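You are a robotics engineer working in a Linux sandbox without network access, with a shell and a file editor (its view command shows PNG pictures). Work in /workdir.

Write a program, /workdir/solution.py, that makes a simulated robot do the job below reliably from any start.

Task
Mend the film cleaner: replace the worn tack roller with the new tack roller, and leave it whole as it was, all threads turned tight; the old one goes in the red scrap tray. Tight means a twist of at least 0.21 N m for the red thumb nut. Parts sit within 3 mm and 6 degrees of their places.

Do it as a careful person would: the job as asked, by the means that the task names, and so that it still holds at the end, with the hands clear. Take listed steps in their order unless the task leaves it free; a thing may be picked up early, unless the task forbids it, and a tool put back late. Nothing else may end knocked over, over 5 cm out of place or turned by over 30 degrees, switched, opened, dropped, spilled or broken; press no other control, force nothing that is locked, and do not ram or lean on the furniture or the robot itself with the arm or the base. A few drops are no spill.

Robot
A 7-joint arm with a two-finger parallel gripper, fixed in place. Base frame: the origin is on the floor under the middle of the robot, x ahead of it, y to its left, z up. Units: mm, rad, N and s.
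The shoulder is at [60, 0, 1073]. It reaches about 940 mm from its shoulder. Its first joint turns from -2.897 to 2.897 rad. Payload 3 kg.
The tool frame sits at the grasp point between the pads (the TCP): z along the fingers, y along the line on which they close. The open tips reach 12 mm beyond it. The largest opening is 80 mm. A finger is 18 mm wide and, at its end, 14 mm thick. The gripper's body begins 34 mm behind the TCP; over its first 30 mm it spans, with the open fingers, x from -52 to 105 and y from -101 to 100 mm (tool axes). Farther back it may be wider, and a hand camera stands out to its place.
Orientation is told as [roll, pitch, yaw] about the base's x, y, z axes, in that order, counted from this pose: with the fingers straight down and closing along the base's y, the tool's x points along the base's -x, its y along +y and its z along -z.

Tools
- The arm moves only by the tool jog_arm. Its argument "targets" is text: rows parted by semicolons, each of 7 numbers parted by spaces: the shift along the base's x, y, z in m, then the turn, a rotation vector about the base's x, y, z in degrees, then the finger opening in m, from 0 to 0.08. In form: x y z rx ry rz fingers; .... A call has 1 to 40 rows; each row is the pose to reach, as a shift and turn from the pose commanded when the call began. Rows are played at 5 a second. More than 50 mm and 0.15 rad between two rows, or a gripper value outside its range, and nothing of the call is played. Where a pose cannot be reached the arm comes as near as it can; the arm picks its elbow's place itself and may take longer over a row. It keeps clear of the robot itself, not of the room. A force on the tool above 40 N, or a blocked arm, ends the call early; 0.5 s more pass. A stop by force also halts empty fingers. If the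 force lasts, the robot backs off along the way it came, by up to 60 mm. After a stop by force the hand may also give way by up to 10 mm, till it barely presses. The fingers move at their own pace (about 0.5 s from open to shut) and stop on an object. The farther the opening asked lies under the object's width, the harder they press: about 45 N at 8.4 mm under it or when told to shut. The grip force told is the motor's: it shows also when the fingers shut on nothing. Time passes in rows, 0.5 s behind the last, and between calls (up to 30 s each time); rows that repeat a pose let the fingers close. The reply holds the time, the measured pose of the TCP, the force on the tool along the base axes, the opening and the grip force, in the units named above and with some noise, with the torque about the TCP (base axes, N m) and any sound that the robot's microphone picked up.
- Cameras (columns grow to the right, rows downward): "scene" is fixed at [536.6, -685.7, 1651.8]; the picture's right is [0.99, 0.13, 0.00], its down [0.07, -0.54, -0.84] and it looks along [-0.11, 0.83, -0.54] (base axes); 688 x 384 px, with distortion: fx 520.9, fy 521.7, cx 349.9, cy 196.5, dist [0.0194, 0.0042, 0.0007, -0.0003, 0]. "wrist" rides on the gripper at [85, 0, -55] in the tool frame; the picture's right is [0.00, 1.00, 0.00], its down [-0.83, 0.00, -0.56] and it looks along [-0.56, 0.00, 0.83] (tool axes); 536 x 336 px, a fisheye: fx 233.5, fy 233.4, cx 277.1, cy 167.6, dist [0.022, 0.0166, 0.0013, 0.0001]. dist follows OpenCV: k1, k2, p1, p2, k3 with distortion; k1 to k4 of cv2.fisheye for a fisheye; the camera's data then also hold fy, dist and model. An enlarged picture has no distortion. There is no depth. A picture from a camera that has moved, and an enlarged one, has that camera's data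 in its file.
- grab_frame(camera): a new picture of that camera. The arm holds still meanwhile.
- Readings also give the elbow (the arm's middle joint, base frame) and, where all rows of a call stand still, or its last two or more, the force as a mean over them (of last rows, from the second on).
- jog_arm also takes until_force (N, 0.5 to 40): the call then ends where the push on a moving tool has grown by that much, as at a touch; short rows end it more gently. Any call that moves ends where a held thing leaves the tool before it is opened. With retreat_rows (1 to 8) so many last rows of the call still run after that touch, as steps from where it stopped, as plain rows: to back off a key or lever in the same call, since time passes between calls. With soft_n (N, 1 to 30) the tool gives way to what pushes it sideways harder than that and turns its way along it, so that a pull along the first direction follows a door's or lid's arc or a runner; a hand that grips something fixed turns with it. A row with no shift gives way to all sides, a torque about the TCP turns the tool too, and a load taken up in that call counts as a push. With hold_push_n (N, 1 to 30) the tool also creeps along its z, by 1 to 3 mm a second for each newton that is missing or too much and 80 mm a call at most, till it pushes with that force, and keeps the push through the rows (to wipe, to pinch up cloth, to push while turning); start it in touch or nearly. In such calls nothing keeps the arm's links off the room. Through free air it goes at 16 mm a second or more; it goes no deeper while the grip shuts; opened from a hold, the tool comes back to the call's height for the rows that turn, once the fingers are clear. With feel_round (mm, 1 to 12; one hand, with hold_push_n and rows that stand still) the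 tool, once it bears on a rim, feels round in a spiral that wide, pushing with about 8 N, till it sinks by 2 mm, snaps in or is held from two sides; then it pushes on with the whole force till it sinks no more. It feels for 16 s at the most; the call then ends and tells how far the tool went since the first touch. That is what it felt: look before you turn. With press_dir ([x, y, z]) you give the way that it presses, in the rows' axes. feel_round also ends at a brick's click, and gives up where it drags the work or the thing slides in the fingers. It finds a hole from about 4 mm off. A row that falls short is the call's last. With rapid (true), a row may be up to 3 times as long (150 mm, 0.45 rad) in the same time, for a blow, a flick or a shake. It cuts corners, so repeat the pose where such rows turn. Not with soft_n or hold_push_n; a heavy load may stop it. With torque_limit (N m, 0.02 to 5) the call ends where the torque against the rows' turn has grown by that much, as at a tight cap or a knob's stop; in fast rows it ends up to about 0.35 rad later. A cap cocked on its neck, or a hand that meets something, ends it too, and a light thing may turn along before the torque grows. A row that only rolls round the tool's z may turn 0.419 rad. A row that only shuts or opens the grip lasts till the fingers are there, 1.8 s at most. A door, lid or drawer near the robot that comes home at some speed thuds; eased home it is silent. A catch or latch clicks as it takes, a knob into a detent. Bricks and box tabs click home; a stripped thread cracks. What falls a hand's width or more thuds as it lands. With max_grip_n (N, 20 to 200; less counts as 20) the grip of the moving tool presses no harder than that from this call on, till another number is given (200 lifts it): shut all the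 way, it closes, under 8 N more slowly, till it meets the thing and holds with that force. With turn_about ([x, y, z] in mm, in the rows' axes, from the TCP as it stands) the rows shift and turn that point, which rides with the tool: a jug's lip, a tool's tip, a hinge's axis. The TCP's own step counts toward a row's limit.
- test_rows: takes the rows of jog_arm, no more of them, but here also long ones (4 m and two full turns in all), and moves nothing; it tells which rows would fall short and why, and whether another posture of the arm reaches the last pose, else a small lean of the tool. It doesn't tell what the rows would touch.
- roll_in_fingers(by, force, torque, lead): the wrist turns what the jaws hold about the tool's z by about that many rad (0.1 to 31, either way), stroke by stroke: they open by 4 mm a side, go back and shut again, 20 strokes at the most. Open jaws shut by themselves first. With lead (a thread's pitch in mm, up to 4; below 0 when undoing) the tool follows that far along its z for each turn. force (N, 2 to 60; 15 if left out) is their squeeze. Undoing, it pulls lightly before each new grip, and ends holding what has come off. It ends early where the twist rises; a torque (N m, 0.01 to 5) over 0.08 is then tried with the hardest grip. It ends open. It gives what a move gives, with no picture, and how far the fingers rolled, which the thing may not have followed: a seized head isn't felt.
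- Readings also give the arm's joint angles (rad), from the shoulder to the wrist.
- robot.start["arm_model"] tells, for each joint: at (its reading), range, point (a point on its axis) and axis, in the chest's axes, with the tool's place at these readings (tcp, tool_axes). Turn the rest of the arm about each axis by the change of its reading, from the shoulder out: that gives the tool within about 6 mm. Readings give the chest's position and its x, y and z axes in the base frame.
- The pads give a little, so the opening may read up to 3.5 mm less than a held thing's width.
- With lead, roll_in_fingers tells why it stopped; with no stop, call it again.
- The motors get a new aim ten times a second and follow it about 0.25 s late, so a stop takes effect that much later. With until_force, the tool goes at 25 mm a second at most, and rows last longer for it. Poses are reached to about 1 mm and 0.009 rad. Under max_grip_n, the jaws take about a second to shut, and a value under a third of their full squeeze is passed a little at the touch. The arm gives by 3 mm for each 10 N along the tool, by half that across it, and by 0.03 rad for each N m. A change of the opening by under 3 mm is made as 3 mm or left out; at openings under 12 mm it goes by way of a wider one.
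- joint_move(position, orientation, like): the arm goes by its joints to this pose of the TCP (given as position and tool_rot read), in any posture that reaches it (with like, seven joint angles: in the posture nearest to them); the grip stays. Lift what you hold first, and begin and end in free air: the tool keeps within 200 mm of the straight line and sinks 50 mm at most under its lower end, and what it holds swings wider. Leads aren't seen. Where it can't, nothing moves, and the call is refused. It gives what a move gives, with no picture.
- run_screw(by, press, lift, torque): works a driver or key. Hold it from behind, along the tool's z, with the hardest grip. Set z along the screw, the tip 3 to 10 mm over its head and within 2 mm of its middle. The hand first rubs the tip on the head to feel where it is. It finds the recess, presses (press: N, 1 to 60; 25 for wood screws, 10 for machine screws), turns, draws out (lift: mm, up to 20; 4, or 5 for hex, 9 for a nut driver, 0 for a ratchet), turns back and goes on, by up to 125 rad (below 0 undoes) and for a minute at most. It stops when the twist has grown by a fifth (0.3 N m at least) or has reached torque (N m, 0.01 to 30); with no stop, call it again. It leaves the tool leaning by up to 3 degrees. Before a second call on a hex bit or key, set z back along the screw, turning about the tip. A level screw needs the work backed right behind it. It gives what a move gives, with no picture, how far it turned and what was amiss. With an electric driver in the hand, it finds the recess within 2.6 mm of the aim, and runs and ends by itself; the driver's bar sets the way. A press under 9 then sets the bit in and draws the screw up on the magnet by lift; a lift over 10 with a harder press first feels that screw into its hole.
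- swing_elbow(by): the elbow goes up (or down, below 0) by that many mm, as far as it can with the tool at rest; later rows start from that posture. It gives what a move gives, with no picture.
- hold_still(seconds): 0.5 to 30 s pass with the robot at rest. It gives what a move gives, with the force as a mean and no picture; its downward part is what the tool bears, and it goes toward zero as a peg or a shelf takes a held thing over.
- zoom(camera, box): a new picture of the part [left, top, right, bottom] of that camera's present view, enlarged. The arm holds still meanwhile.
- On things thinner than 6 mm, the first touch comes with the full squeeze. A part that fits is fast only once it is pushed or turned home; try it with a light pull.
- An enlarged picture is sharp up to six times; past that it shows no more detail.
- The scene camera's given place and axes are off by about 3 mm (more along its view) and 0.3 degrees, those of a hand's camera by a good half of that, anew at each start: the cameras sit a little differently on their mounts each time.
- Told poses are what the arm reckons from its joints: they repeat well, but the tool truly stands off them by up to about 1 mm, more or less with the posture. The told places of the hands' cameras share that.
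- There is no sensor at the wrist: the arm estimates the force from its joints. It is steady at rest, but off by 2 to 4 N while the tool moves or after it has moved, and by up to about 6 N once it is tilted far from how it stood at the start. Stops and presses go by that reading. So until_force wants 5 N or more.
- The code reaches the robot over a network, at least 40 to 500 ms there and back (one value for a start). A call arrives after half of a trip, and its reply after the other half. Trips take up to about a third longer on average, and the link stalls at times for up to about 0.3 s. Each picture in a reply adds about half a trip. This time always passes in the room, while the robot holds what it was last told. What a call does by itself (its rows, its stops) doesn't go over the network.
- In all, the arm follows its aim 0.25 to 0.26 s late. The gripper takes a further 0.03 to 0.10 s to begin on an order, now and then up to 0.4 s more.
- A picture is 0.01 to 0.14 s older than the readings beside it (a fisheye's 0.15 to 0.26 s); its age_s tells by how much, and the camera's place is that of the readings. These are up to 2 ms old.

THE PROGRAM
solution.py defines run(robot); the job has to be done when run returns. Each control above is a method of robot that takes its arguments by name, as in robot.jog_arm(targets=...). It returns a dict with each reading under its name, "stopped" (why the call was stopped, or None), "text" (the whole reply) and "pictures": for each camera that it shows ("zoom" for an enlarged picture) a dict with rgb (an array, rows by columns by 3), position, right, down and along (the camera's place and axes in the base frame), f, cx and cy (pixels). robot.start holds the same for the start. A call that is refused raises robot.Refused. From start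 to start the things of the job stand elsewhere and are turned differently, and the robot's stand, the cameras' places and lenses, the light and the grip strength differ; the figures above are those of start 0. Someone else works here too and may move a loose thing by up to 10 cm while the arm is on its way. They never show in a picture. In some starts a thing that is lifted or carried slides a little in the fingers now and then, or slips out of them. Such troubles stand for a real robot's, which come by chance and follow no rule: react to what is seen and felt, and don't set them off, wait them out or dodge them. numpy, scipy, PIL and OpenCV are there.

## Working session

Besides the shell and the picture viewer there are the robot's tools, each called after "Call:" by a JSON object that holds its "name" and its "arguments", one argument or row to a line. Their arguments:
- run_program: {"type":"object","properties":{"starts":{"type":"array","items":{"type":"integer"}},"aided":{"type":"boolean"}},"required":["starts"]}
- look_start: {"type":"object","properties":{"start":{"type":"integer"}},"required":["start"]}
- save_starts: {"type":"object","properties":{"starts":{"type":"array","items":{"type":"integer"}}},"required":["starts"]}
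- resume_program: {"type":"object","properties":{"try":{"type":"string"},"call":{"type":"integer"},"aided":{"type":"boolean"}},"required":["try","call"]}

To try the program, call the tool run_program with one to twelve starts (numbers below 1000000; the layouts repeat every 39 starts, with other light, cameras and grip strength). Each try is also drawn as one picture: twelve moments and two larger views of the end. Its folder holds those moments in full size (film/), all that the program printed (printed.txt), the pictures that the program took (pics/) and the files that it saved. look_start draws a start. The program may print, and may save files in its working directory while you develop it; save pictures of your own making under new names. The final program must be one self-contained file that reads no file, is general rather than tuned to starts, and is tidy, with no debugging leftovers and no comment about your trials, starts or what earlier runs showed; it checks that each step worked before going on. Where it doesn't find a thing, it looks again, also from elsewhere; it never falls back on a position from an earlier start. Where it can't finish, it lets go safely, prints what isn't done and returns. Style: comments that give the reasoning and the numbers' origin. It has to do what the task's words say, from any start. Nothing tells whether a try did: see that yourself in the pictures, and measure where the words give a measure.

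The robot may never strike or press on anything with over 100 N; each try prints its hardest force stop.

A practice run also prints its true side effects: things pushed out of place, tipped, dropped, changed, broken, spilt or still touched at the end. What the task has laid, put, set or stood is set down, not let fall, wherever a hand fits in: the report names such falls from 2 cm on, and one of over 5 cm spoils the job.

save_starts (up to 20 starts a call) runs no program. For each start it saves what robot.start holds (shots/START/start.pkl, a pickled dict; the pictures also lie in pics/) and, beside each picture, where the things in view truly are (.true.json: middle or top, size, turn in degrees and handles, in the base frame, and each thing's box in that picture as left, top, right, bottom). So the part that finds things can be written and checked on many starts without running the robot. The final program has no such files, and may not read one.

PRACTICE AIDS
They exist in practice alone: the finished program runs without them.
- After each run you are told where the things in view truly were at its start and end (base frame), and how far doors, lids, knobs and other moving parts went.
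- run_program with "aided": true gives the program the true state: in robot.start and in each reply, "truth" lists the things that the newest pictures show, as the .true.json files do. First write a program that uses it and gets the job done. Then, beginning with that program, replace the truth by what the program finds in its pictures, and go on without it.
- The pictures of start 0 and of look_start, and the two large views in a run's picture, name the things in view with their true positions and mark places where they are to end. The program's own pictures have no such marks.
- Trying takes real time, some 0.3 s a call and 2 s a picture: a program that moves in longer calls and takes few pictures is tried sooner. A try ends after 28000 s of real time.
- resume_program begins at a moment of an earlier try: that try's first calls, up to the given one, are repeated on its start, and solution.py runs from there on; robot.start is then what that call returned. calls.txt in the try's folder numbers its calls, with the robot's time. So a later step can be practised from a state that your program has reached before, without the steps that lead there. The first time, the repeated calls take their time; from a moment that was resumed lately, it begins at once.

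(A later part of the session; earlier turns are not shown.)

```bash
cd /workdir; cat src/d_arm.py src/e_plan.py
```

```text
# ======================================================================================
# The arm
# ======================================================================================


class Mishap(Exception):
    """A step did not work out."""


def hand_boxes(gap):
    """The hand as boxes in the tool frame: the four of the fingers first. From the robot's
    description and from pictures of it."""
    y = gap / 2
    return [((-9, y, -6), (9, y + 15, 12)), ((-9, -y - 15, -6), (9, -y, 12)),
            ((-11, y + 3, -37), (11, y + 26, -9)), ((-11, -y - 26, -37), (11, -y - 3, -9)),
            ((-20, -101, -113), (20, 101, -34)),  # body
            ((-52, -17, -85), (-29, 17, -46)),  # the box on its back
            ((76, -13, -86), (110, 13, -50)),  # camera
            ((-50, -90, -250), (50, 60, -113))]  # flange, wrist and its knob


def surface(boxes, spacing=8.0):
    """Points on the faces of boxes."""
    points = []
    for low, high in boxes:
        spans = (np.linspace(a, b, int(np.ceil((b - a) / spacing)) + 1) for a, b in zip(low, high))
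        grid = np.stack(np.meshgrid(*spans), axis=-1).reshape(-1, 3)
        points.append(grid[box_distance(grid, low, high) > -1e-6])
    return np.vstack(points)


def tool_at(point, yaw, pitch=0.0):
    """The hand above a point, its camera toward `yaw`. A pitch lifts the camera's side."""
    return level(point, yaw + np.pi) @ FINGERS_DOWN @ turn(y=pitch)


class Arm:
    def __init__(self, robot):
        self.robot = robot
        start = robot.start
        self.shoulder = start["chest position"] + np.dot(start["arm_model"]["point"][0], start["chest axes"])
        self.mount = MOUNT
        self.opening = 80.0  # the one asked for
        self.held = None  # the part in the jaws
        self.grasp = None  # its pose in the tool frame
        self.note(start)

    def note(self, reply):
        self.reply = reply
        self.pose = shift(*reply["position"])
        self.pose[:3, :3] = Rotation.from_euler("xyz", reply["tool_rot"]).as_matrix() @ FINGERS_DOWN[:3, :3]
        self.gap = reply["finger_gap"]
        return reply

    def bearing(self, point):
        return np.arctan2(*(point - self.shoulder)[1::-1])

    def split(self, pose):
        """An orientation as the fingers' lean from straight down, the yaw, and the wrist's twist.

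        The last joint turns 164 degrees each way from a yaw 45 degrees left of the arm's
        bearing; the yaw is counted on from there, so no move runs through the joint's end.
        """
        axis = np.cross(UP, -pose[:3, 2])
        lean = unit(axis) * np.arctan2(np.linalg.norm(axis), -pose[2, 2])
        middle = self.bearing(place(pose)) + 45 * DEG
        # With the elbow swung out the hand turns even farther; the joint's reading tells which way.
        as_now = np.allclose(pose[:3, :3], self.pose[:3, :3], atol=0.15)
        about = -45 * DEG - self.reply["joint angles"][6] if as_now else 0.0
        twist = (heading(turn(*-lean) @ pose @ FINGERS_DOWN) - middle - about + np.pi) % (2 * np.pi) - np.pi + about
        return lean, middle + twist, twist

    def reaches(self, pose):
        """By the arm's model the wrist lies 207 mm behind the TCP and 88 mm to the side, and
        212 to 719 mm from the shoulder."""
        flange = place(pose) - 207 * pose[:3, 2] - self.shoulder
        wrist = flange - 88 * unit(flange - pose[:3, 2] * (flange @ pose[:3, 2]))
        return 230 < np.linalg.norm(wrist) < 709

    def twist(self, pose):
        """How far the last joint is from the middle of its range."""
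        return abs(self.split(pose)[2])

    def raise_elbow(self):
        """The arm eases its last joint by swinging the elbow out, and may leave it there."""
        if abs(self.reply["joint angles"][2]) > 0.7 and self.twist(self.pose) < 120 * DEG:
            with contextlib.suppress(self.robot.Refused):
                self.note(self.robot.swing_elbow(by=100))
            self.feel_hold()

    def line(self, start, end, step=30.0):
        """Rows from one pose to another, starting and ending gently."""
        (lean0, yaw0, _), (lean1, yaw1, _) = self.split(start), self.split(end)
        way = place(end) - place(start)
        count = max(np.linalg.norm(way) / step, (np.linalg.norm(lean1 - lean0) + abs(yaw1 - yaw0)) / 0.14)
        count = int(count * np.pi / 2) + 1
        shares = (1 - np.cos(np.pi * np.arange(1, count + 1) / count)) / 2
        return [shift(*(place(start) + way * s)) @ turn(*(lean0 + (lean1 - lean0) * s))
                @ turn(z=yaw0 + (yaw1 - yaw0) * s) @ FINGERS_DOWN for s in shares]

    def play(self, poses, **options):
        """Plays rows, counted from the measured pose. Gives why they were stopped, or None."""
        start = self.pose
        for first in range(0, len(poses), 40):
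            rows = [(*(place(pose) - place(start)) / 1000, *rotvec(pose @ inverse(start)) / DEG, self.opening / 1000)
                    for pose in poses[first:first + 40]]
            targets = "; ".join(" ".join(f"{value:.6f}" for value in row) for row in rows)
            stopped = self.note(self.robot.jog_arm(targets=targets, **options))["stopped"]
            self.feel_hold()
            if stopped:
                return stopped
            start = poses[:first + 40][-1]
        return None

    def feel_hold(self):
        """The pads give up to 3.5 mm; jaws that are closer than that have lost the part."""
        if self.held and self.gap < self.held.width - 5:
            part, self.held = self.held, None
            part.lost_at = self.pose @ self.grasp
            raise Mishap(f"the {part.name} is not in the fingers")

    def go(self, *targets, step=30.0):
        """Straight lines through free air."""
        rows = []
        for target in targets:
            rows += self.line(rows[-1] if rows else self.pose, target, step)
        if self.play(rows):
            raise Mishap("the arm met something on its way")
        if "out of reach" in self.reply["text"] and np.linalg.norm(place(self.pose) - place(targets[-1])) > 8:
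            raise Mishap("the arm does not reach the place")

    def creep(self, way, step, force, sway=(0.0, 0.0), frame=np.eye(4)):
        """Moves in short rows until the push has grown by `force`; tells whether it has.

        With `sway` the hand swings that far along the frame's x and y meanwhile, slowly and
        out of step, so that a part that is a little off comes to its opening by and by.
        """
        count = int(np.ceil(np.linalg.norm(way) / step)) or 1
        rows = []
        for k in range(1, count + 1):
            swing = np.multiply(sway, np.sin(2 * np.pi * k / np.array([14, 10]))) * min(1, (count - k) / 3)
            rows.append(shift(*(np.multiply(way, k / count) + frame[:3, :2] @ swing)) @ self.pose)
        return self.play(rows, until_force=force) is not None

    def settle(self, target, points=((0, 0, 0),), within=0.3):
        """Trims the pose until points of the tool frame stand over their places.

        The joints stick a little and then jump, so only about half of each error is taken.
        """
        for _ in range(10):
            miss = np.linalg.norm((moved(self.pose, points) - moved(target, points))[:, :2], axis=1).max()
            if miss < within:
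                break
            error = inverse(self.pose) @ target
            self.play([self.pose @ nudge(0.55 * np.r_[place(error), rotvec(error)])] * 2)
        if miss > 3:
            raise Mishap("the arm does not come to the place")

    def fingers(self, opening):
        self.opening = min(opening, 80.0)
        self.play([self.pose] * 4)

    def roll(self, **how):
        reply = self.note(self.robot.roll_in_fingers(**how))
        self.opening = min(self.gap, 80.0)
        return reply

    def look(self):
        """A picture from the hand. It is up to 0.26 s old, so the arm first comes to rest.

        The camera's pose is reckoned from the tool's reading: then what is seen is in the
        arm's own coordinates, and the error of the arm's reckoning drops out.
        """
        self.note(self.robot.hold_still(seconds=0.5))
        self.feel_hold()
        picture = self.robot.grab_frame(camera="wrist")["pictures"]["wrist"]
        margin = np.array([4, 0, 2])
        screens = [(self.pose, low - margin, high + margin) for low, high in hand_boxes(self.gap + 1)[:5]]
        return View(picture, self.pose @ self.mount, screens)

    def look_from_afar(self):
        return View(self.robot.grab_frame(camera="scene")["pictures"]["scene"])


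# ======================================================================================
# Planning: where the hand has room, how to grip, where to lay things and how to get there
# ======================================================================================

OPEN_BY = 22.0  # the jaws come down this much wider than the part
LET_GO_BY = 10.0  # and open this much to leave it


def grip(x, z, pitch=0.0, roll=0.0):
    """The tool's pose in a part's frame, its camera toward the part's +x."""
    return turn(x=roll * DEG) @ tool_at((x, 0, z), 0.0, pitch * DEG)


# The grips with which the parts go into the machine; the fingertips stay 2.5 mm over the table.
# Bar: 30 mm off its middle, the camera looks straight down through a hole. Roller: pitched,
# the camera clears post and stud while the roller is in the lower seat, and sees a block.
WORK_GRIPS = {"nut": grip(0, 6), "bar": grip(30, 8.5), "roller": grip(3, 0, 13)}


# Near the table the hand can pitch only so far before its camera or its back touches.
PITCH_RANGE = -28, 45


def grips(part, rolls=(0, -8, 8, -15, 15, -20, 20)):
    """All grips on a part with their costs, the work grip first. The others are for tight or
    far places. Farther than 50 mm from its middle, a roller's weight turns it in the pads."""
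    if part.kind == "roller":
        others = [(20 + abs(x) / 2 + 60 * (abs(x) > 50) + abs(pitch - 13) / 2 + abs(roll),
                   grip(x, min(abs(roll) / 2, 7.5), pitch, roll))
                  for x in (3, -25, 25, -50, 50, -63, 63) for pitch in (13, 0, 25, -12, 36, -24) for roll in rolls]
    elif part.kind == "bar":
        others = [(20 + abs(x) / 2 + abs(pitch), grip(x, 8.5 + abs(pitch) / 10, pitch))
                  for x in (0, -30, 30) for pitch in (0, 15, -15, 30)]
    else:
        others = nut_grips(tilt(part.pose))
    body = surface(hand_boxes(0)[4:7])
    others = [(cost, pose) for cost, pose in others if box_distance(moved(pose, body), -part.half, part.half).min() > 3]
    return [(0.0, WORK_GRIPS[part.kind])] + sorted(others, key=lambda entry: entry[0])


def nut_grips(lean):
    """Grips on the head of a nut that leans so far. Those nearest to its axis cost least: the
    hand can then pitch the other way and leave the nut some 70 degrees more upright."""
    others = []
    for side, pitch in itertools.product((1, -1), (*PITCH_RANGE, -15, 0, 15, 30)):
        lying = nut_on_table(side * lean)
        x, _, z = moved(lying, NUT_HEAD.middle)
        hold = inverse(lying) @ grip(x, max(z + 5, 16.5), pitch)
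        others.append((20 + abs(pitch_of(hold)) / DEG, hold))
    return others


def pitch_of(hold):
    return np.arctan2(hold[0, 2], -hold[2, 2])


def likenesses(part, pose):
    """The poses that look the same as this one."""
    return [pose @ turn(z=yaw * DEG) for yaw in range(0, 360, 30 if part.kind == "nut" else 180)]


class Bench:
    """A map of the table in the machine's frame."""

    def __init__(self, arm, frame, parts):
        self.arm, self.frame, self.parts = arm, frame, parts
        self.grid = cells((0, 0), (660, 420))
        self.points = np.dstack([self.grid, np.zeros(self.grid.shape[:2])])
        self.clutter = np.zeros(self.grid.shape[:2])  # heights of what is neither machine nor part
        self.open_table = np.ones(self.grid.shape[:2], bool)
        self.floor = ~self.open_table

    def machine_screens(self):
        return [(self.frame, low, high) for low, high in MACHINE_BOXES]

    def loose(self, but=None):
        return [part for part in self.parts
                if part.pose is not None and part.seat is None and part not in (but, self.arm.held)]

    def learn(self, views):
        """Whatever is not bare table, machine or a known part is taken for an obstacle."""
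        screens = self.machine_screens() + [(part.pose, -part.half - 3, part.half + 3) for part in self.loose()]
        top = TopView([view.behind(screens) for view in views], self.frame, self.grid, 0.0)
        # Specks and scratches are smaller than 15 x 15 mm.
        spots, _ = ndimage.label(top.bare() <= 0.5)
        bare = ((spots == 0) | (np.bincount(spots.ravel())[spots] < 25)) & top.seen
        stretches, _ = ndimage.label(ndimage.binary_opening(bare, iterations=3))
        table = stretches == 1 + np.argmax(np.bincount(stretches.ravel(), minlength=2)[1:])
        # The machine stands square to the table; before the front edge there is only floor.
        edge = np.median(np.argmax(table[table.any(axis=1)], axis=1))
        self.floor[:, :int(edge)] = True
        self.open_table = table & ~self.floor
        # Fringes narrower than 15 mm are shade. An obstacle's height is not seen: it is taken
        # to rise as steeply as the instruction card does, up to the card's 270 mm.
        other = ndimage.binary_opening(top.seen & ~bare & ~self.floor, iterations=2)
        self.clutter = other * np.minimum(270, 15 + 2.5 * CELL * ndimage.distance_transform_edt(other))
        self.clutter[(self.terrain(20, clutter=False) > 0) & (self.clutter < 60)] = 0

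    def distance(self, part, pose):
        """Each cell's distance from what a part covers of the table; below 0 under it."""
        flat = moved(inverse(level(place(pose), heading(pose))) @ self.frame, self.points)[..., :2]
        return box_distance(flat, -part.half[:2], part.half[:2])

    def terrain(self, margin, but=None, clutter=True):
        """Heights over the table of everything on it, widened by a margin."""
        heights = self.clutter * clutter
        for low, high in MACHINE_BOXES:
            heights = np.maximum(heights, high[2] * (box_distance(self.grid, low[:2], high[:2]) <= 0))
        for part in self.loose(but):
            distance = self.distance(part, part.pose)
            top = moved(inverse(self.frame) @ part.pose, surface([(-part.half, part.half)], 300))[:, 2].max()
            # The tray's walls take up its outer 4 mm; its floor lies 26 mm under the rim.
            hollow = 26 * (distance < -4) * (part.kind == "tray")
            heights = np.maximum(heights, (top - hollow) * (distance <= 0))
        size = 2 * int(round(margin / CELL)) + 1
        return cv2.dilate(heights, cv2.getStructuringElement(cv2.MORPH_ELLIPSE, (size, size)))

    def lookup(self, values, points):
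        """A map's values at points of the machine's frame."""
        index = np.round((points[..., :2] - self.grid[0, 0]) / CELL).astype(int)
        return values[tuple(np.moveaxis(index.clip(0, np.subtract(values.shape, 1)), -1, 0))]

    def headroom(self, terrain, pose, points):
        """How high the worst of a body's points stays over the terrain, at one pose or at many."""
        points = np.c_[points, np.ones(len(points))] @ np.swapaxes(inverse(self.frame) @ pose, -1, -2)
        return (points[..., 2] - self.lookup(terrain, points)).min(axis=-1)

    def room_test(self, part, wider, margin, clutter=True, least=1.0):
        """A test of tool poses at a part: within reach, and with room for the opened hand."""
        arm, terrain, hand = self.arm, self.terrain(margin, part, clutter), surface(hand_boxes(part.width + wider))
        return lambda tool: (arm.reaches(tool) and arm.twist(tool) < 150 * DEG
                             and self.headroom(terrain, tool, hand) > least)

    def plan_pick(self, part, wanted):
        """The wanted or else the cheapest way to grip a part where it lies: its pose, the grip
        and the opening.

        If there is none, the jaws open less, and then the obstacles that were only guessed
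        from the table's colour are left out; the hand comes down feeling its way anyhow.
        """
        for wider, margin, clutter in ((OPEN_BY, 6, True), (LET_GO_BY, 3, True), (LET_GO_BY, 3, False)):
            fits = self.room_test(part, wider, margin, clutter)
            for _, hold in [(0.0, wanted)] + grips(part):
                poses = [pose for pose in likenesses(part, part.pose) if fits(pose @ hold)]
                if poses:
                    return min(poses, key=lambda pose: self.arm.twist(pose @ hold)), hold, part.width + wider
        raise Mishap(f"the hand has no room at the {part.name}")

    def plan_parking(self, part, hold, next_hold):
        """A bare place near the part where it can be laid with one grip and taken with the next."""
        lying = upright = shift(z=part.half[2])
        if part.kind == "nut":
            lying = nut_on_table(pitch_of(hold) - np.clip(pitch_of(hold), *np.multiply(PITCH_RANGE, DEG)))
        edge = ndimage.distance_transform_edt(self.open_table) * CELL
        near = np.full(edge.shape, np.inf)
        for other in self.loose(part):
            near = np.minimum(near, self.distance(other, other.pose))
        # Things lie 30 mm apart at least, for the fingers; more room, also from edges, is better.
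        price = np.where((edge < 12) | (near < 30), np.inf, 4 * np.maximum(0, 45 - edge) + 2 * np.maximum(0, 70 - near))
        # Close to the robot the arm is cramped.
        shoulder = moved(inverse(self.frame), self.arm.shoulder)[:2]
        price += 2 * np.maximum(0, 350 - np.linalg.norm(self.grid - shoulder, axis=-1))
        here = moved(inverse(self.frame), place(self.arm.pose))
        spots = self.points[::5, ::5].reshape(-1, 3)
        spots = spots[np.isfinite(self.lookup(price, spots)) & (spots[:, 1] < 60)]
        footprint = surface([(-part.half * (1, 1, 0), part.half * (1, 1, 0))], 12)
        options = []
        for yaw in (0, 180, 90, -90, 45, -45, 135, -135):
            under = spots[:, None] + moved(turn(z=yaw * DEG), footprint)
            costs = self.lookup(price, under).max(axis=1) + np.linalg.norm((spots - here)[:, :2], axis=1) / 3
            costs += 30 * (yaw % 180 != 0) + 60 * max(self.arm.twist(self.frame @ turn(z=yaw * DEG) @ lying @ hold), 1)
            options += [(cost, yaw, *spot[:2]) for cost, spot in zip(costs, spots) if cost < np.inf]
        fits = self.room_test(part, OPEN_BY, 12, least=-3)
        for _, yaw, x, y in sorted(options):
            spot = self.frame @ level((x, y, 0), yaw * DEG)
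            if fits(spot @ lying @ hold) and any(fits(same @ next_hold) for same in likenesses(part, spot @ upright)):
                return spot @ lying
        raise Mishap(f"there is no free place for the {part.name}")

    def plan_scrapping(self, part, tray, holds):
        """The cheapest pose for a roller in the tray, and the grip that brings it there.

        Inside, the tray is 220 x 100 mm, with its floor 11 mm under its middle. A roller that
        is rolled a little lands on its blocks' edges and settles when it is let go. Where the
        hand does not fit all the way down, up to 12 mm may be missing, at a high cost.
        """
        prices, poses, corners = [], [], surface([(-part.half, part.half)], 300)
        for x, y, skew, roll, yaw in itertools.product((0, -8, 8, -14, 14), (0, -9, 9, -18, 18), (0, -7, 7, -14, 14),
                                                       range(-30, 31, 6), (0, 180)):
            pose = level((x, y, 0), (yaw + skew) * DEG) @ turn(x=roll * DEG)
            if np.all(np.abs(moved(pose, corners)[:, :2]) < (106, 45)):
                prices.append(abs(x) + abs(y) / 3 + abs(skew) + 2 * abs(roll))
                poses.append(tray.pose @ raised(pose, -11 - moved(pose, corners)[:, 2].min()))
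        arm, hand, options = self.arm, surface(hand_boxes(part.width + LET_GO_BY), 12), []
        for doubt, terrain in ((0, self.terrain(3, part)), (200, self.terrain(3, part, clutter=False))):
            for price, hold in holds:
                if options and price + doubt > min(options)[0]:
                    break
                missing = np.maximum(-2 - self.headroom(terrain, np.array(poses) @ hold, hand), 0)
                costs = doubt + price + np.array(prices) + 15 * missing
                for k in np.argsort(costs):
                    pose = raised(poses[k], missing[k])
                    if missing[k] < 12 and arm.reaches(pose @ hold) and arm.twist(pose @ hold) < 155 * DEG:
                        options.append((costs[k], len(options), pose, hold))
                        break
        if not options:
            raise Mishap("the hand has no room at the tray")
        return min(options)[2:]

    def route(self, target):
        """Poses that lead to a target in free air: up, across and down.

        It goes across as low as leaves 20 mm of room, so that a part that slips does not fall
        far. Where that is high or out of reach, it goes round by a way nearer to the robot.
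        """
        arm, start = self.arm, self.arm.pose
        body = surface(hand_boxes(max(arm.gap, arm.opening)), 12)
        if arm.held:
            body = np.vstack([body, moved(arm.grasp, surface([(-arm.held.half, arm.held.half)], 12))])
        terrain, best = self.terrain(18), None

        def rows(corners):
            return corners[:1] + [row for a, b in zip(corners, corners[1:]) for row in arm.line(a, b, 20)]

        for pull in (0, 100, 200):
            inward = [shift(*(pull * unit((arm.shoulder - place(pose)) * (1, 1, 0)))) @ pose for pose in (start, target)]
            corners = [start, *inward, target] if pull else [start, target]
            height = 20 - min(self.headroom(terrain, row, body) for row in rows([at_height(c, 0) for c in corners]))
            corners = [at_height(corner, max(height, corner[2, 3])) for corner in corners]
            cost = height + pull / 4 + 1000 * np.mean([not arm.reaches(row) for row in rows(corners)])
            if best is None or cost < best[0]:
                best = cost, corners + [target]
        return best[1]
```

```bash
cd /workdir; sed -n 1,300p src/f_job.py
```

```text
# ======================================================================================
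# The job
# ======================================================================================

# The shares of an outline that have to show for a part to count as seen, and as plainly seen.
FOUND, PLAIN = 0.55, 0.8
# The fingers twist a nut up to this: half as much again as the 0.21 N m asked for, because
# the arm's estimate of the torque carries its joints' friction.
TIGHT = 0.33
# Where a part does not go in, it is tried a little to each side (machine's x and y).
ASIDE = ((0, 0), (1, 0), (-1, 0), (0, 1), (0, -1), (2, 0), (-2, 0), (1, 1), (-1, -1), (1, -1), (-1, 1))


class Job:
    def __init__(self, robot):
        self.arm = Arm(robot)
        self.nuts = [thumb_nut("left thumb nut"), thumb_nut("right thumb nut")]
        self.bar = bridge_bar()
        self.white = roller("white adhesive roll", "white", "any")
        self.worn = roller("worn tack roller", "mottled", "any")
        self.new = roller("new tack roller", "blue", "blue")
        self.tray = scrap_tray()
        self.parts = [*self.nuts, self.bar, self.white, self.worn, self.new, self.tray]
        self.frame = self.bench = None
        self.seats = {}

    # ---- Finding things ---------------------------------------------------------------

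    def sight_machine(self):
        """Roughly finds the machine. Where the arm hides it, the arm turns aside."""
        arm, start = self.arm, self.arm.pose
        for swing in (0, -25, 20, -50, -75, -100):
            about = shift(*arm.shoulder) @ turn(z=swing * DEG) @ shift(*-arm.shoulder)
            arm.go(about @ start)
            views = [arm.look_from_afar(), arm.look()]
            for view in views:
                pose = find_machine(view, arm.shoulder)
                if pose is not None:
                    # Two cameras far apart tell the distance much better than one.
                    both = fit(views, MACHINE_TOP, pose, (40, 40, 40, 0, 0, 0.05), (30, 15, 8, 4))
                    return both.pose if both.share > FOUND else pose
        raise Mishap("the machine is not in sight")

    def within_reach(self, pose):
        """The pose, drawn toward the robot or pushed away from it as far as reach and room need."""
        arm, bench = self.arm, self.bench
        inward = unit((arm.shoulder - place(pose)) * (1, 1, 0))
        terrain, hand = bench and bench.terrain(12), surface(hand_boxes(80), 12)
        for pull in sorted(range(-200, 400, 20), key=abs):
            near = shift(*(inward * pull)) @ pose
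            if arm.reaches(near) and (bench is None or bench.headroom(terrain, near, hand) > 5):
                return near
        raise Mishap("a place to look from is out of reach")

    def hover(self, part, tool):
        """Goes to where the camera has a lying part in the middle of its picture, turned as `tool`.

        A held roller fills the picture's middle, so then the hand keeps 150 mm to the side.
        """
        arm = self.arm
        pose = tool_at(place(at_height(part.pose, self.frame[2, 3] + 175)), arm.split(tool)[1] - np.pi, 20 * DEG)
        if arm.held:
            outward = place(pose) - moved(self.frame, (0, 300, 0))  # from the card, which stands tall
            pose = pose @ shift(y=np.copysign(150, pose[:3, 1] @ outward))
        self.travel(self.within_reach(pose))

    def overview(self, x, y=-40):
        """From here the camera takes in the table's depth, and the card is well behind the hand."""
        return self.within_reach(self.frame @ tool_at((x, y, 330), -90 * DEG, 15 * DEG))

    def measure_machine(self):
        """Finds the machine to a few tenths of a mm, and the camera's true seat with it.

        Each nut is seen with the hand turned three ways: an error of the seat turns with the
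        hand, the nut does not. Two leaning views tell the seat's height.
        """
        arm, views = self.arm, []
        self.frame = self.sight_machine()
        for x in (0, -260, 260):
            arm.go(self.overview(x))
            views.append(arm.look())
            near = find_machine(views[-1], arm.shoulder) if x == 0 else None
            self.frame, share, _, _ = fit(views, MACHINE_TOP, self.frame if near is None else near,
                                          (20, 20, 20, 0, 0, 0.05), (20, 10, 5, 3), (0, 0, 0, 0.005, 0.005, 0.005))
        if share < FOUND:
            raise Mishap("the machine is not where it seemed to be")
        close = []
        for x, yaw, pitch in ((STUD, 180, -20), (STUD, 120, 0), (STUD, -135, 0), (STUD, -30, 0),
                              (-STUD, -10, 25), (-STUD, -30, 0), (-STUD, -135, 0), (-STUD, 120, 0)):
            point = moved(self.frame, (x, 0, 190 if pitch else 180))
            arm.go(self.within_reach(tool_at(point, arm.bearing(point) + yaw * DEG, pitch * DEG)))
            close.append(arm.look())
        self.frame, share, _, fix = fit(close, MACHINE_TOP, self.frame, (8, 8, 8, 0, 0, 0.03), (8, 6, 4, 2, 1.2, 1.2),
                                        mount_spread=(3, 3, 4, 0.006, 0.006, 0.006))
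        if share < FOUND:
            raise Mishap("the machine's top does not look as it should")
        arm.mount = arm.mount @ fix
        for view in views:
            view.pose = view.pose @ fix
        return views

    def prepare(self):
        views = self.measure_machine()
        places = {self.nuts[0]: (-STUD, 0, NUT_SEAT), self.nuts[1]: (STUD, 0, NUT_SEAT), self.bar: (0, 0, BAR_SEAT),
                  self.white: (0, 0, ROLL_SEAT), self.worn: (0, 0, TACK_SEAT)}
        for part, point in places.items():
            part.pose = part.seat = self.seats[part] = self.frame @ shift(*point)
        self.seats[self.new] = self.seats[self.worn]
        self.bench = Bench(self.arm, self.frame, self.parts)
        # Nothing is taken apart before the new roller and the tray have been found.
        for part in (self.tray, self.new):
            if not self.spot(part, views):
                views += self.search(part)
        self.bench.learn(views)

    def fit_lying(self, part, views, guess):
        """The tray may lean on the machine's foot; all else lies flat. Wide reaches can catch
        the table's edge or a shadow, so narrow ones come first."""
        spread = [(10, 10, 3), (0.05, 0.05, 0.1)] if part is self.tray else [(10, 10, 1), (0, 0, 0.1)]
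        spread = np.ravel(spread @ np.abs(guess[:3, :3]).round(2))
        views = [view.behind(self.bench.machine_screens()) for view in views]
        return best_match((fit(views, part.looks(guess), guess, spread, reaches)
                           for reaches in ((4, 3, 2, 1.2), (9, 6, 4, 2, 1.2))), PLAIN)

    def ways_to_lie(self, part, guess):
        """Poses to try around a guess. From above, a nut's outline is the same upside down as
        upright, so that is ruled out first, by the boss."""
        if part.kind != "nut":
            return [guess @ level((0, y, 0), yaw * DEG) for y, yaw in ((0, 0), (0, 3), (0, -3), (6, 0), (-6, 0))]
        foot = at_height(level(place(guess)), self.frame[2, 3])
        ways = [(0, 180), (0, 0)] + [(yaw, 90) for yaw in range(0, 360, 30)]
        return [foot @ turn(z=yaw * DEG) @ nut_on_table(lean * DEG) for yaw, lean in ways]

    def spot(self, part, views, around=None):
        """Looks for a part on the table, within 160 mm of a pose or anywhere. Tells if it is found."""
        bench = self.bench
        grid, allowed = bench.grid, True
        if around is not None:
            middle = place(inverse(self.frame) @ around)[:2]
            grid = cells(middle, [190 + part.half[0]] * 2)
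            allowed = np.linalg.norm(grid - middle, axis=-1) < 160
        # Not where other things are: a red key or a corner of the tray may look like a nut.
        taken = bench.floor | (bench.clutter > 0)
        for other in bench.loose(part):
            if other.kind == part.kind or (part.kind, other.kind) == ("nut", "tray"):
                taken = taken | (bench.distance(other, other.pose) < 5)
        allowed = allowed & ~bench.lookup(taken, grid)
        top = TopView([view.behind(bench.machine_screens()) for view in views], self.frame, grid, part.half[2])
        guesses = itertools.chain(top.candidates(part, allowed), [] if around is None else [around])
        match = best_match((self.fit_lying(part, views, pose)
                            for guess in guesses for pose in self.ways_to_lie(part, guess)), PLAIN)
        if match.share < FOUND:
            return False
        # Of the poses that look alike, the nearest keeps the part the way round it was.
        was = match.pose if part.pose is None or part.kind == "nut" else part.pose
        part.pose = max(likenesses(part, match.pose), key=lambda same: same[:3, 0] @ was[:3, 0])
        return True

    def search(self, part):
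        """Looks the table over from one place after another. Gives the pictures."""
        views = []
        for x, y in ((0, -40), (-260, -40), (260, -40), (130, -160), (-130, -160), (-380, 60), (380, 0)):
            self.travel(self.overview(x, y))
            views.append(self.look_past())
            if self.spot(part, views[-1:]):
                return views
        raise Mishap(f"the {part.name} is nowhere to be seen")

    def find(self, part):
        """Looks for a part that should lie under the hand. Tells if it still lay there."""
        was = part.pose
        if not self.spot(part, [self.look_past()], was):
            self.search(part)
            return False
        end = part.half * (part.kind != "nut")
        return np.linalg.norm(moved(was, end) - moved(part.pose, end)) < 12

    def seated(self, part, seat, within=1.5):
        """Whether the part is level and down in its seat.

        Heights show best aslant from the front. A roller's blocks are lost in the slots' shade.
        """
        point = place(inverse(self.frame) @ seat)
        self.travel(self.within_reach(self.frame @ tool_at((point[0], -25, max(point[2] + 45, 165)), -90 * DEG)))
        spread = (0.3, 0.3, 5, 0, 0, 0) if part.kind == "nut" else (1, 0.3, 5, 0, 0.05, 0.003)
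        match = fit([self.arm.look()], part.solids[:1], seat, spread, (5, 3, 1.5))
        off = inverse(seat) @ match.pose
        return match.share > FOUND and abs(off[2, 3]) < within and tilt(off) < 1 * DEG

    def inspect(self, spread=(2, 0.5, 1.5, 0.02, 0.08, 0.005), sunk=False):
        """Measures how the held part sits now. Between flat pads it can only slide in their
        plane and turn about the line on which they close.

        A guess far from the known grasp has to fit clearly better to be believed. Of a part
        that is `sunk` into the machine, blocks and holes are hidden or in shade.
        """
        arm, part = self.arm, self.arm.held
        view = arm.look()
        slides = [shift(x, 0, z) for x, z in ((0, 0), (-5, 0), (5, 0), (0, 5), (0, -5), (-11, 0), (11, 0))]
        if part.kind == "nut":
            spread = (spread[0], 0.5, spread[2], 0, 0, 0)
        else:
            slides += [turn(y=angle * DEG) for angle in (6, -6, 14, -14, 24, -24)]
        best, to_beat = None, 0.4
        for slide in slides:
            guess = arm.pose @ slide @ arm.grasp
            match = fit([view], part.solids[:1] if sunk else part.looks(guess), guess, spread, (4, 2, 1.2))
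            if match.overall > to_beat:
                best, to_beat = match.pose, match.overall + 0.1
            if to_beat > 0.9:
                break
        if best is not None:
            seen = inverse(arm.pose) @ best
            arm.grasp = turn(y=rotvec(seen @ inverse(arm.grasp))[1]) @ arm.grasp
            arm.grasp[:3, 3] = place(seen) * (1, 0, 1)

    # ---- Taking and leaving -----------------------------------------------------------

    def travel(self, target):
        self.arm.raise_elbow()
        self.arm.go(*self.bench.route(target))

    def close_on(self, part, pose):
        """Shuts the jaws, which draw the part into their middle and line it up with the pads."""
        arm = self.arm
        arm.fingers(0)
        if abs(arm.gap - part.width) > 4:
            arm.fingers(part.width + OPEN_BY)
            raise Mishap(f"the jaws did not close on the {part.name}")
        grasp = inverse(arm.pose) @ pose
        grasp[:3, :3] = (turn(*np.cross((0, 1, 0), grasp[:3, 0]) * grasp[1, 0]) @ grasp)[:3, :3]
        grasp[1, 3] = 0
        arm.held, arm.grasp, part.seat = part, grasp, None

    def let_go(self):
        """Opens the jaws and draws them off the part."""
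        arm, part = self.arm, self.arm.held
        arm.held = None
        arm.fingers(part.width + LET_GO_BY)
        arm.creep(way_off(arm.pose) * 45, 5, 20)

    def pick(self, part, wanted):
        """Takes a part from the table. Someone may move it at any time, so it is looked at
        from above and again just before the fingers go down, until both looks agree."""
        arm = self.arm
        for _ in range(6):
            pose, hold, arm.opening = self.bench.plan_pick(part, wanted)
            self.hover(part, pose @ hold)
            if not self.find(part):
                continue
            pose, hold, arm.opening = self.bench.plan_pick(part, wanted)
            off = way_off(pose @ hold)
            self.travel(shift(*(off * 45)) @ pose @ hold)
            seen, share, _, _ = self.fit_lying(part, [arm.look()], pose)
            if share < FOUND or np.linalg.norm(place(seen) - place(pose)) > 5:
                continue
            arm.go(shift(*(off * 30)) @ seen @ hold)
            arm.settle(shift(*(off * 30)) @ seen @ hold, within=0.6)
            arm.creep(place(seen @ hold) - place(arm.pose), 2, 10)
            if np.linalg.norm(place(arm.pose) - place(seen @ hold)) > 3.5:
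                raise Mishap(f"the fingers met something at the {part.name}")
            part.pose = seen
            self.close_on(part, seen)
            arm.creep(UP * 15, 2.5, 25)
            return
        raise Mishap(f"the {part.name} does not stay in one place")

    def lift_out(self, part):
        """Takes the bar or a roller straight up out of the machine."""
        arm, seat = self.arm, part.seat
        tool = seat @ WORK_GRIPS[part.kind]
        clear = moved(self.frame, (0, 0, STUD_TOP + part.half[2] + 10))[2] - seat[2, 3]
        arm.opening = part.width + 14
        self.travel(raised(tool, clear + 10))
        arm.go(raised(tool, 32))
        arm.settle(raised(tool, 32), ends(part, inverse(WORK_GRIPS[part.kind])), 0.5)
        arm.creep(UP * (tool[2, 3] - arm.pose[2, 3]), 2, 10)
        if arm.pose[2, 3] > tool[2, 3] + 3:
            raise Mishap(f"the fingers met something at the {part.name}")
        self.close_on(part, seat)
        for force in (15, 30):
            if not arm.creep(UP * (tool[2, 3] + clear - arm.pose[2, 3]), 2, force):
                self.inspect()
                return
        part.seat = seat
        self.let_go()
        raise Mishap(f"the {part.name} sticks")

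    def set_down(self, pose):
        """Lowers the held part from just over a pose until it bears on something, and lets go."""
        arm, part = self.arm, self.arm.held
        tool = pose @ inverse(arm.grasp)
        arm.go(raised(tool, 10), step=12)
        # A second, firmer push tells a touch from the jump in the force estimate at a move's start.
        for force in (7, 13):
            arm.creep(UP * (tool[2, 3] - 8 - arm.pose[2, 3]), 1, force)
            if arm.pose[2, 3] < tool[2, 3] + 2.5:
                break
        if arm.pose[2, 3] > tool[2, 3] + 7:
            raise Mishap(f"something lies where the {part.name} was to go")
```

```bash
cd /workdir; sed -n 300,600p src/f_job.py; cat src/z_dev.py
```

```text
            raise Mishap(f"something lies where the {part.name} was to go")
        part.pose = pose
        self.let_go()

    def park(self, part, next_hold=None):
        """Lays the held part on a free place and sees that it lies there."""
        arm = self.arm
        next_hold = WORK_GRIPS[part.kind] if next_hold is None else next_hold
        pose = self.bench.plan_parking(part, inverse(arm.grasp), next_hold)
        self.travel(raised(pose, 25) @ inverse(arm.grasp))
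        self.inspect()
        self.set_down(pose)
        self.hover(part, arm.pose)
        self.find(part)

    def regrip(self, part, hold):
        """Changes the grip by way of the table, unless it is near the one wanted."""
        for _ in range(5):
            off = min((inverse(hold) @ inverse(same) for same in likenesses(part, self.arm.grasp)),
                      key=lambda pose: np.linalg.norm(rotvec(pose)))
            lean = np.abs(rotvec(off))
            if np.abs(place(off)).max() < 5 and lean[1] < 6 * DEG and lean[0] < 3 * DEG:
                return
            self.park(part, hold)
            self.pick(part, hold)
        raise Mishap(f"the {part.name} cannot be gripped as it has to be")

    # ---- The nuts ---------------------------------------------------------------------

    def over_stud(self, seat):
        """A nut's pose on a stud for which the wrist is in the middle of its range."""
        return level(place(seat), self.arm.bearing(place(seat)) - 135 * DEG)

    def unscrew(self, nut):
        arm, seat = self.arm, self.over_stud(nut.seat)
        tool = seat @ WORK_GRIPS["nut"]
        arm.opening = nut.width + OPEN_BY
        self.travel(raised(tool, 40))
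        arm.settle(raised(tool, 40), within=0.4)
        if arm.creep(UP * (tool[2, 3] - arm.pose[2, 3]), 2, 10) and arm.pose[2, 3] > tool[2, 3] + 3:
            raise Mishap(f"the fingers met something at the {nut.name}")
        # It takes six turns, and one call makes two or three. A nut that does not follow is
        # gripped harder.
        for force in (20, 20, 20, 20, 50, 50, 20, 20):
            arm.roll(by=-31, force=force, lead=-THREAD_PITCH)
            if arm.gap < nut.width + 3:
                break
        else:
            raise Mishap(f"the {nut.name} does not come off")
        self.close_on(nut, arm.pose @ inverse(WORK_GRIPS["nut"]))
        if arm.creep(UP * 15, 1, 15):
            nut.seat = self.seats[nut]
            self.let_go()
            raise Mishap(f"the {nut.name} still hangs on its thread")
        self.inspect((0.5, 0.5, 3, 0, 0, 0))

    def screw_on(self, nut):
        arm, seat = self.arm, self.over_stud(self.seats[nut])
        self.regrip(nut, WORK_GRIPS["nut"])
        # On the thread's start it sits 4 mm lower than on top of the stud.
        start = raised(seat, THREAD_LENGTH)
        start = max(likenesses(nut, start), key=lambda pose: (pose @ inverse(arm.grasp))[:3, 0] @ seat[:3, 0])
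        self.travel(raised(start, 12) @ inverse(arm.grasp))
        self.inspect((1, 0.5, 0.7, 0, 0, 0))
        for aside in ASIDE:
            tool = start @ shift(*np.multiply(aside, 1.4), 0) @ inverse(arm.grasp)
            arm.go(raised(tool, 9))
            arm.settle(raised(tool, 9))
            arm.creep(UP * -13, 0.5, 7)
            if arm.pose[2, 3] < tool[2, 3] + 2.2:
                break
            arm.creep(UP * 5, 1, 20)
        else:
            raise Mishap(f"the {nut.name} does not go onto its stud")
        arm.held, nut.pose, nut.seat = None, seat, self.seats[nut]
        self.tighten(nut)

    def tighten(self, nut):
        """Turns until the twist has risen in two calls running, and sees that the nut is down."""
        arm, stops = self.arm, 0
        for _ in range(9):
            # The second try is made with the hardest grip, lest the pads slide on a tight nut.
            reply = arm.roll(by=6 if stops else 31, force=60 if stops else 20, lead=THREAD_PITCH, torque=TIGHT)
            stops = stops + 1 if "twist" in (reply["stopped"] or "") else 0
            if stops == 2:
                break
            # The fingers follow the nut down, but their tips stay 5 mm over the bar.
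            arm.go(shift(*(place(nut.seat) + UP * 9 - place(arm.pose))) @ arm.pose, step=2)
        arm.creep(UP * 30, 5, 20)
        if stops < 2 or not self.seated(nut, nut.seat):
            if not self.seated(nut, raised(nut.seat, 5), within=7):
                nut.seat, nut.lost_at = None, nut.pose
            raise Mishap(f"the {nut.name} is not down and tight")

    # ---- Rollers and bar --------------------------------------------------------------

    def scrap(self, part):
        """Lays the worn roller in the tray. Someone may move that, so it is looked at from
        beside it, where all of it shows, and again from just over it."""
        arm, tray = self.arm, self.tray
        for _ in range(8):
            self.hover(tray, tray.pose @ min(likenesses(tray, WORK_GRIPS["roller"]),
                                             key=lambda hold: arm.twist(tray.pose @ hold)))
            self.inspect()
            if not self.find(tray):
                continue
            # Another grip means a way over the table, so it costs more.
            holds = [(0, inverse(arm.grasp))] + [(50 + cost, hold) for cost, hold in grips(part, rolls=(0,))]
            pose, hold = self.bench.plan_scrapping(part, tray, holds)
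            if hold is not holds[0][1]:
                self.regrip(part, hold)
                continue
            self.travel(raised(pose @ hold, 42))
            match = fit([self.look_past()], tray.solids, tray.pose, (2, 2, 1, 0, 0, 0.01), (3, 2))
            if match.share < FOUND:
                continue
            self.set_down(pose)
            if not self.in_tray(part):
                part.lost_at = pose
                raise Mishap(f"the {part.name} does not lie in the tray")
            return
        raise Mishap("the tray does not stay in one place")

    def look_past(self):
        arm = self.arm
        view = arm.look()
        return view.behind([(arm.pose @ arm.grasp, -arm.held.half - 2, arm.held.half + 2)]) if arm.held else view

    def in_tray(self, part):
        """Whether a roller lies flat on the tray's floor, where its edges show against the red."""
        tray, solids = self.tray, roller("", "", "not red", "not red").solids
        self.hover(tray, self.arm.pose)
        view = self.arm.look()
        self.spot(tray, [view], tray.pose)
        was = inverse(tray.pose) @ part.pose
        ways = [(*place(was)[:2], heading(was))] + [(x, y, yaw) for x in (0, -14, 14) for y, yaw in (
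            (0, 0), (-14, 0), (14, 0), (-28, 0), (28, 0), (0, 0.2), (0, -0.2))]
        match = best_match((fit([view], solids, tray.pose @ level((x, y, 7), yaw), (10, 10, 2, 0, 0, 0.1), (12, 8, 4, 2))
                            for x, y, yaw in ways), FOUND)
        if match.share < FOUND:
            return False
        part.pose = match.pose
        ends_at = moved(inverse(tray.pose) @ match.pose, [(-89, 0, 0), (89, 0, 0)])
        return np.all(np.abs(ends_at - (0, 0, 7)) < (112, 42, 6))

    def line_up(self, part, pose):
        """Brings the held part to a pose over the machine, by how it sits in the fingers now."""
        arm = self.arm
        self.regrip(part, WORK_GRIPS[part.kind])
        pose = max(likenesses(part, pose), key=lambda same: (same @ inverse(arm.grasp))[:3, 0] @ self.frame[:3, 0])
        for _ in range(3):
            self.travel(raised(pose, 16) @ inverse(arm.grasp))
            self.inspect()
            before = arm.grasp
            self.regrip(part, WORK_GRIPS[part.kind])
            if arm.grasp is before:
                break
        arm.go(pose @ inverse(arm.grasp), step=8)
        arm.settle(pose @ inverse(arm.grasp), ends(part, arm.grasp))

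    def height_over(self, seat):
        return (self.arm.pose @ self.arm.grasp)[2, 3] - seat[2, 3]

    def slide_in(self, part, seat):
        """Lowers a roller down the slots, which leave its blocks about 0.4 mm of play.

        A push of 3 N on one end turns it in the pads, too little for the arm to feel, so the
        slots' chamfers cannot guide it: it sways through their mouths, and a picture tells
        whether an end has been left hanging.
        """
        arm = self.arm
        for _ in range(3):
            stopped = arm.creep(UP * -10, 0.35, 18, (0.7, 0.7), self.frame)
            self.inspect(sunk=True)
            if stopped or tilt(arm.pose @ arm.grasp) > 7 * DEG:
                return False
        for _ in range(3):
            if self.height_over(seat) > 10:
                arm.creep(UP * (7 - self.height_over(seat)), 1.5, 15, (0.4, 0.4), self.frame)
            arm.creep(UP * (-4 - self.height_over(seat)), 0.5, 15, (0.4, 0.4), self.frame)
            self.inspect(sunk=True)
            if self.height_over(seat) < 1.8 and tilt(arm.pose @ arm.grasp) < 1.5 * DEG:
                return True
            arm.creep(UP * 2, 1, 20)
        return False

    def slip_over(self, part, seat):
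        """Lowers the bar over the studs; its holes leave 0.7 mm of play."""
        arm = self.arm
        if not arm.creep(UP * -10, 0.5, 10, (0.5, 0.5), self.frame):
            arm.creep(UP * (-4 - self.height_over(seat)), 0.8, 10)
        self.inspect(sunk=True)
        return self.height_over(seat) < 2 and tilt(arm.pose @ arm.grasp) < 1.5 * DEG

    def put_in(self, part):
        """Sets a roller or the bar into its seat, and lets go only when it is down."""
        arm, seat = self.arm, self.seats[part]
        top, lower = (STUD_TOP, self.slip_over) if part is self.bar else (POST_TOP, self.slide_in)
        mouth = self.frame @ shift(z=top + part.half[2] + 3)
        for aside in ASIDE:
            self.line_up(part, mouth @ shift(*np.multiply(aside, 0.7), 0))
            if lower(part, seat):
                part.pose = part.seat = seat
                self.let_go()
                if not self.seated(part, seat):
                    raise Mishap(f"the {part.name} is not down in its seat")
                return
            arm.creep(UP * (16 - self.height_over(mouth)), 2, 30)
        raise Mishap(f"the {part.name} does not go in")

    # ---- The whole --------------------------------------------------------------------

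    def take(self, part):
        if part.seat is None:
            self.pick(part, WORK_GRIPS[part.kind])
        elif part.kind == "nut":
            self.unscrew(part)
        else:
            self.lift_out(part)

    def recover(self, part):
        """Finds a part that has slipped. Tells whether it is the worn roller, lying in the tray."""
        lost, seat, part.lost_at = part.lost_at, self.seats[part], None
        part.pose = level(place(at_height(lost, self.frame[2, 3] + part.half[2])), heading(lost))
        if np.linalg.norm(place(lost)[:2] - place(seat)[:2]) < 15 and self.seated(part, seat, within=8):
            part.pose = part.seat = seat
        elif part is self.worn and np.linalg.norm(place(lost) - place(self.tray.pose)) < 180 and self.in_tray(part):
            return True
        else:
            self.hover(part, self.arm.pose)
            self.find(part)
        return False

    def get_clear(self):
        """Straight up, until nothing is near the hand."""
        arm = self.arm
        rise = self.frame[2, 3] + 200 - arm.pose[2, 3]
        if rise > 0:
            arm.creep(UP * rise, 5, 30)

    def bring(self, part, put):
        """One step of the job. After a mishap it starts over from how things are then."""
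        for _ in range(8):
            try:
                if part.lost_at is not None and self.recover(part):
                    return None
                if self.arm.held is not part:
                    self.take(part)
                return put(part)
            except Mishap as mishap:
                print(f"Trying again: {mishap}.")
                with contextlib.suppress(Mishap):
                    self.get_clear()
        raise Mishap(f"the {part.name} could not be brought to its place")

    def steps(self):
        off = [(f"take off the {part.name}", part, self.park) for part in (*self.nuts, self.bar, self.white)]
        back = [(f"put in the {part.name}", part, self.put_in) for part in (self.new, self.white, self.bar)]
        return (off + [("lay the worn tack roller in the tray", self.worn, self.scrap)] + back
                + [(f"tighten the {nut.name}", nut, self.screw_on) for nut in self.nuts])

    def finish(self):
        """Leaves nothing in the hand, and the hand clear."""
        if self.bench is None:
            return
        with contextlib.suppress(Mishap):
            self.get_clear()
            if self.arm.held:
                self.park(self.arm.held)
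            self.travel(self.overview(0, -120))


def way_off(tool):
    """The way in which open fingers leave a part: as steeply up as their plane allows."""
    return unit(UP - tool[:3, 1] * tool[2, 1])


def ends(part, grasp):
    """The part's two ends in the tool frame."""
    return moved(grasp, np.outer((-0.9, 0.9), part.half * (1, 0, 0)))


def run(robot):
    job = Job(robot)
    steps = job.steps()
    try:
        job.prepare()
        while steps:
            job.bring(*steps[0][1:])
            print(f"Done: {steps.pop(0)[0]}.")
    except (Mishap, robot.Refused) as trouble:
        print(f"Stopped: {trouble}. Not done: {'; '.join(step[0] for step in steps)}.")
    job.finish()


# ---- dev wrapper
import pickle, time, traceback, os
np.set_printoptions(precision=2, suppress=True, linewidth=200)
_log = open('log.txt', 'a'); _S = dict(n=0, pic=0, job=None, truth={}, depth=0)
def L(*a):
    j = _S['job']; t = j.arm.reply['t'] if j else 0
    _log.write(f"{t:7.1f} #{_S['n']} " + ' ' * _S['depth'] + ' '.join(str(x) for x in a) + '\n'); _log.flush()
def uv(p):
    j = _S['job']; m = inverse(j.frame) @ p if j and j.frame is not None else p
    if m[2, 2] < -0.3: m = m @ FINGERS_DOWN @ turn(z=np.pi)
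    return '(%.1f %.1f %.1f|r%.1f p%.1f y%.1f)' % (*place(m), *Rotation.from_matrix(m[:3, :3]).as_euler('xyz', degrees=True))
class Spy:
    def __init__(s, robot): s.robot = robot; s.start = robot.start; s.Refused = robot.Refused
    def __getattr__(s, name):
        def call(**k):
            _S['n'] += 1; r = getattr(s.robot, name)(**k)
            for t in r.get('truth') or []:
                if 'centre' in t and (t['name'].split()[0] in ('new', 'worn', 'white', 'yellow', 'red')):
                    _S['truth'].setdefault(_S['n'], []).append(t)
            extra = [l for l in r['text'].split('\n') if any(w in l for w in ('sound', 'heard', 'out of reach', 'thud'))]
            if r.get('stopped') or extra or name in ('roll_in_fingers', 'swing_elbow'):
                L('>', name, {a: b for a, b in k.items() if a != 'targets'}, (r.get('stopped') or '').replace('the force on the tool changed by as much as was asked','FORCE')[:60].split(';')[0], extra, r.get('force'), r.get('finger_gap'), r.get('fingers rolled', ''), 'z', r.get('position', [0] * 3)[2], 'j3,7', r.get('joint angles', [0] * 7)[2::4], r['text'].split('\n')[0][:100] if name == 'swing_elbow' else '', r.get('t'))
            return r
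        return call
def tr(part):
    j = _S['job']; T = _S['truth'].get(max(_S['truth'], default=0), []); key = dict(left='red th', right='red th', bridge='yellow', scrap='red sc').get(part.name.split()[0], part.name.split()[0])
    return ['T(%.0f %.0f %.0f y%.0f t%s)' % (*moved(inverse(j.frame), t['centre']), t['yaw'] - heading(j.frame) / DEG, t.get('tilt')) for t in T if t['name'].startswith(key)] or ''
def wrap(cls, name, after=None):
    f = getattr(cls, name)
    def g(self, *a, **k):
        if not after: L(name, *[x.name if isinstance(x, Part) else uv(x) if isinstance(x, np.ndarray) and x.shape == (4, 4) else '' for x in a])
        _S['depth'] += 1
        try: r = f(self, *a, **k)
        except Mishap as e: L('!!', name, e); raise
        finally: _S['depth'] -= 1
        if after: L(name, *after(self, r, *a))
        return r
    setattr(cls, name, g)
for n in 'pick lift_out park set_down unscrew screw_on tighten scrap put_in line_up search recover get_clear'.split(): wrap(Job, n)
wrap(Job, 'spot', lambda j, r, p, *a: (p.name, r, r and uv(p.pose), _S.get('share'), 'n', _S.pop('fits', 0), tr(p)))
wrap(Job, 'seated', lambda j, r, p, *a: (p.name, r, uv(_S['pose']), _S['share'], tr(p)))
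wrap(Job, 'in_tray', lambda j, r, p, *a: (p.name, r, uv(_S['pose']), _S['share'], tr(p)))
wrap(Job, 'inspect', lambda j, r, *a: (uv(j.arm.pose @ j.arm.grasp), _S['share'], 'n', _S.pop('fits', 0), 'hold', np.round(place(inverse(j.arm.grasp)), 1), 'tool', uv(j.arm.pose), tr(j.arm.held)))
wrap(Job, 'close_on', lambda j, r, p, *a: (p.name, j.arm.gap, j.arm.reply['grip_force'], uv(j.arm.pose)))
wrap(Job, 'slide_in', lambda j, r, *a: (r,)); wrap(Job, 'slip_over', lambda j, r, *a: (r,))
wrap(Job, 'measure_machine', lambda j, r: (place(j.frame), heading(j.frame) / DEG, _S['share'], place(j.arm.mount @ inverse(MOUNT)), tr(j.bar)))
wrap(Arm, 'settle', lambda a, r, t, *x: (uv(a.pose), 'want', uv(t), 'j3', a.reply['joint angles'][2]))
wrap(Bench, 'plan_pick', lambda b, r, *a: (uv(r[0] @ r[1]), r[2]))
wrap(Bench, 'plan_scrapping', lambda b, r, *a: (uv(r[0]), uv(r[0] @ r[1])))
wrap(Bench, 'route', lambda b, r, *a: (len(r), '%.0f' % (min(r[0][2, 3], r[-2][2, 3]) - b.frame[2, 3]), uv(r[-1])))
_fit = fit
def fit(*a, **k):
    r = _fit(*a, **k); _S['share'] = (round(float(r[1]), 2), round(float(r[2]), 2)); _S['pose'] = r[0]; _S['fits'] = _S.get('fits', 0) + 1; return r
_look = Arm.look
def look(self):
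    v = _look(self); j = _S['job']; n = _S['n']
    pickle.dump(dict(picture=v.picture, pose=v.pose, screens=v.screens, tool=self.pose, frame=j.frame, grasp=self.grasp, held=self.held and self.held.name), open(f'v{n:04d}.pkl', 'wb'))
    return v
Arm.look = look
def dump(j):
    d = dict(frame=j.frame, mount=j.arm.mount, opening=j.arm.opening, held=j.arm.held and j.arm.held.name, grasp=j.arm.grasp, n=_S['n'], shoulder=j.arm.shoulder,
             parts=[(p.pose, p.seat, p.lost_at, j.seats.get(p)) for p in j.parts], bench={k: v for k, v in vars(j.bench).items() if k in ('clutter', 'open_table', 'floor')})
    pickle.dump(d, open(f"state{_S['n']:04d}.pkl", 'wb'))
_bring = Job.bring
def bring(self, part, put):
    dump(self); L('=====', part.name); return _bring(self, part, put)
Job.bring = bring
_init = Job.__init__
def init(self, robot):
    _init(self, robot); _S['job'] = self
Job.__init__ = init
_run = run
def run(robot):
    t0 = time.time()
    try: _run(Spy(robot))
    finally: L('end; real', int(time.time() - t0), 'cpu', int(time.process_time()))
```

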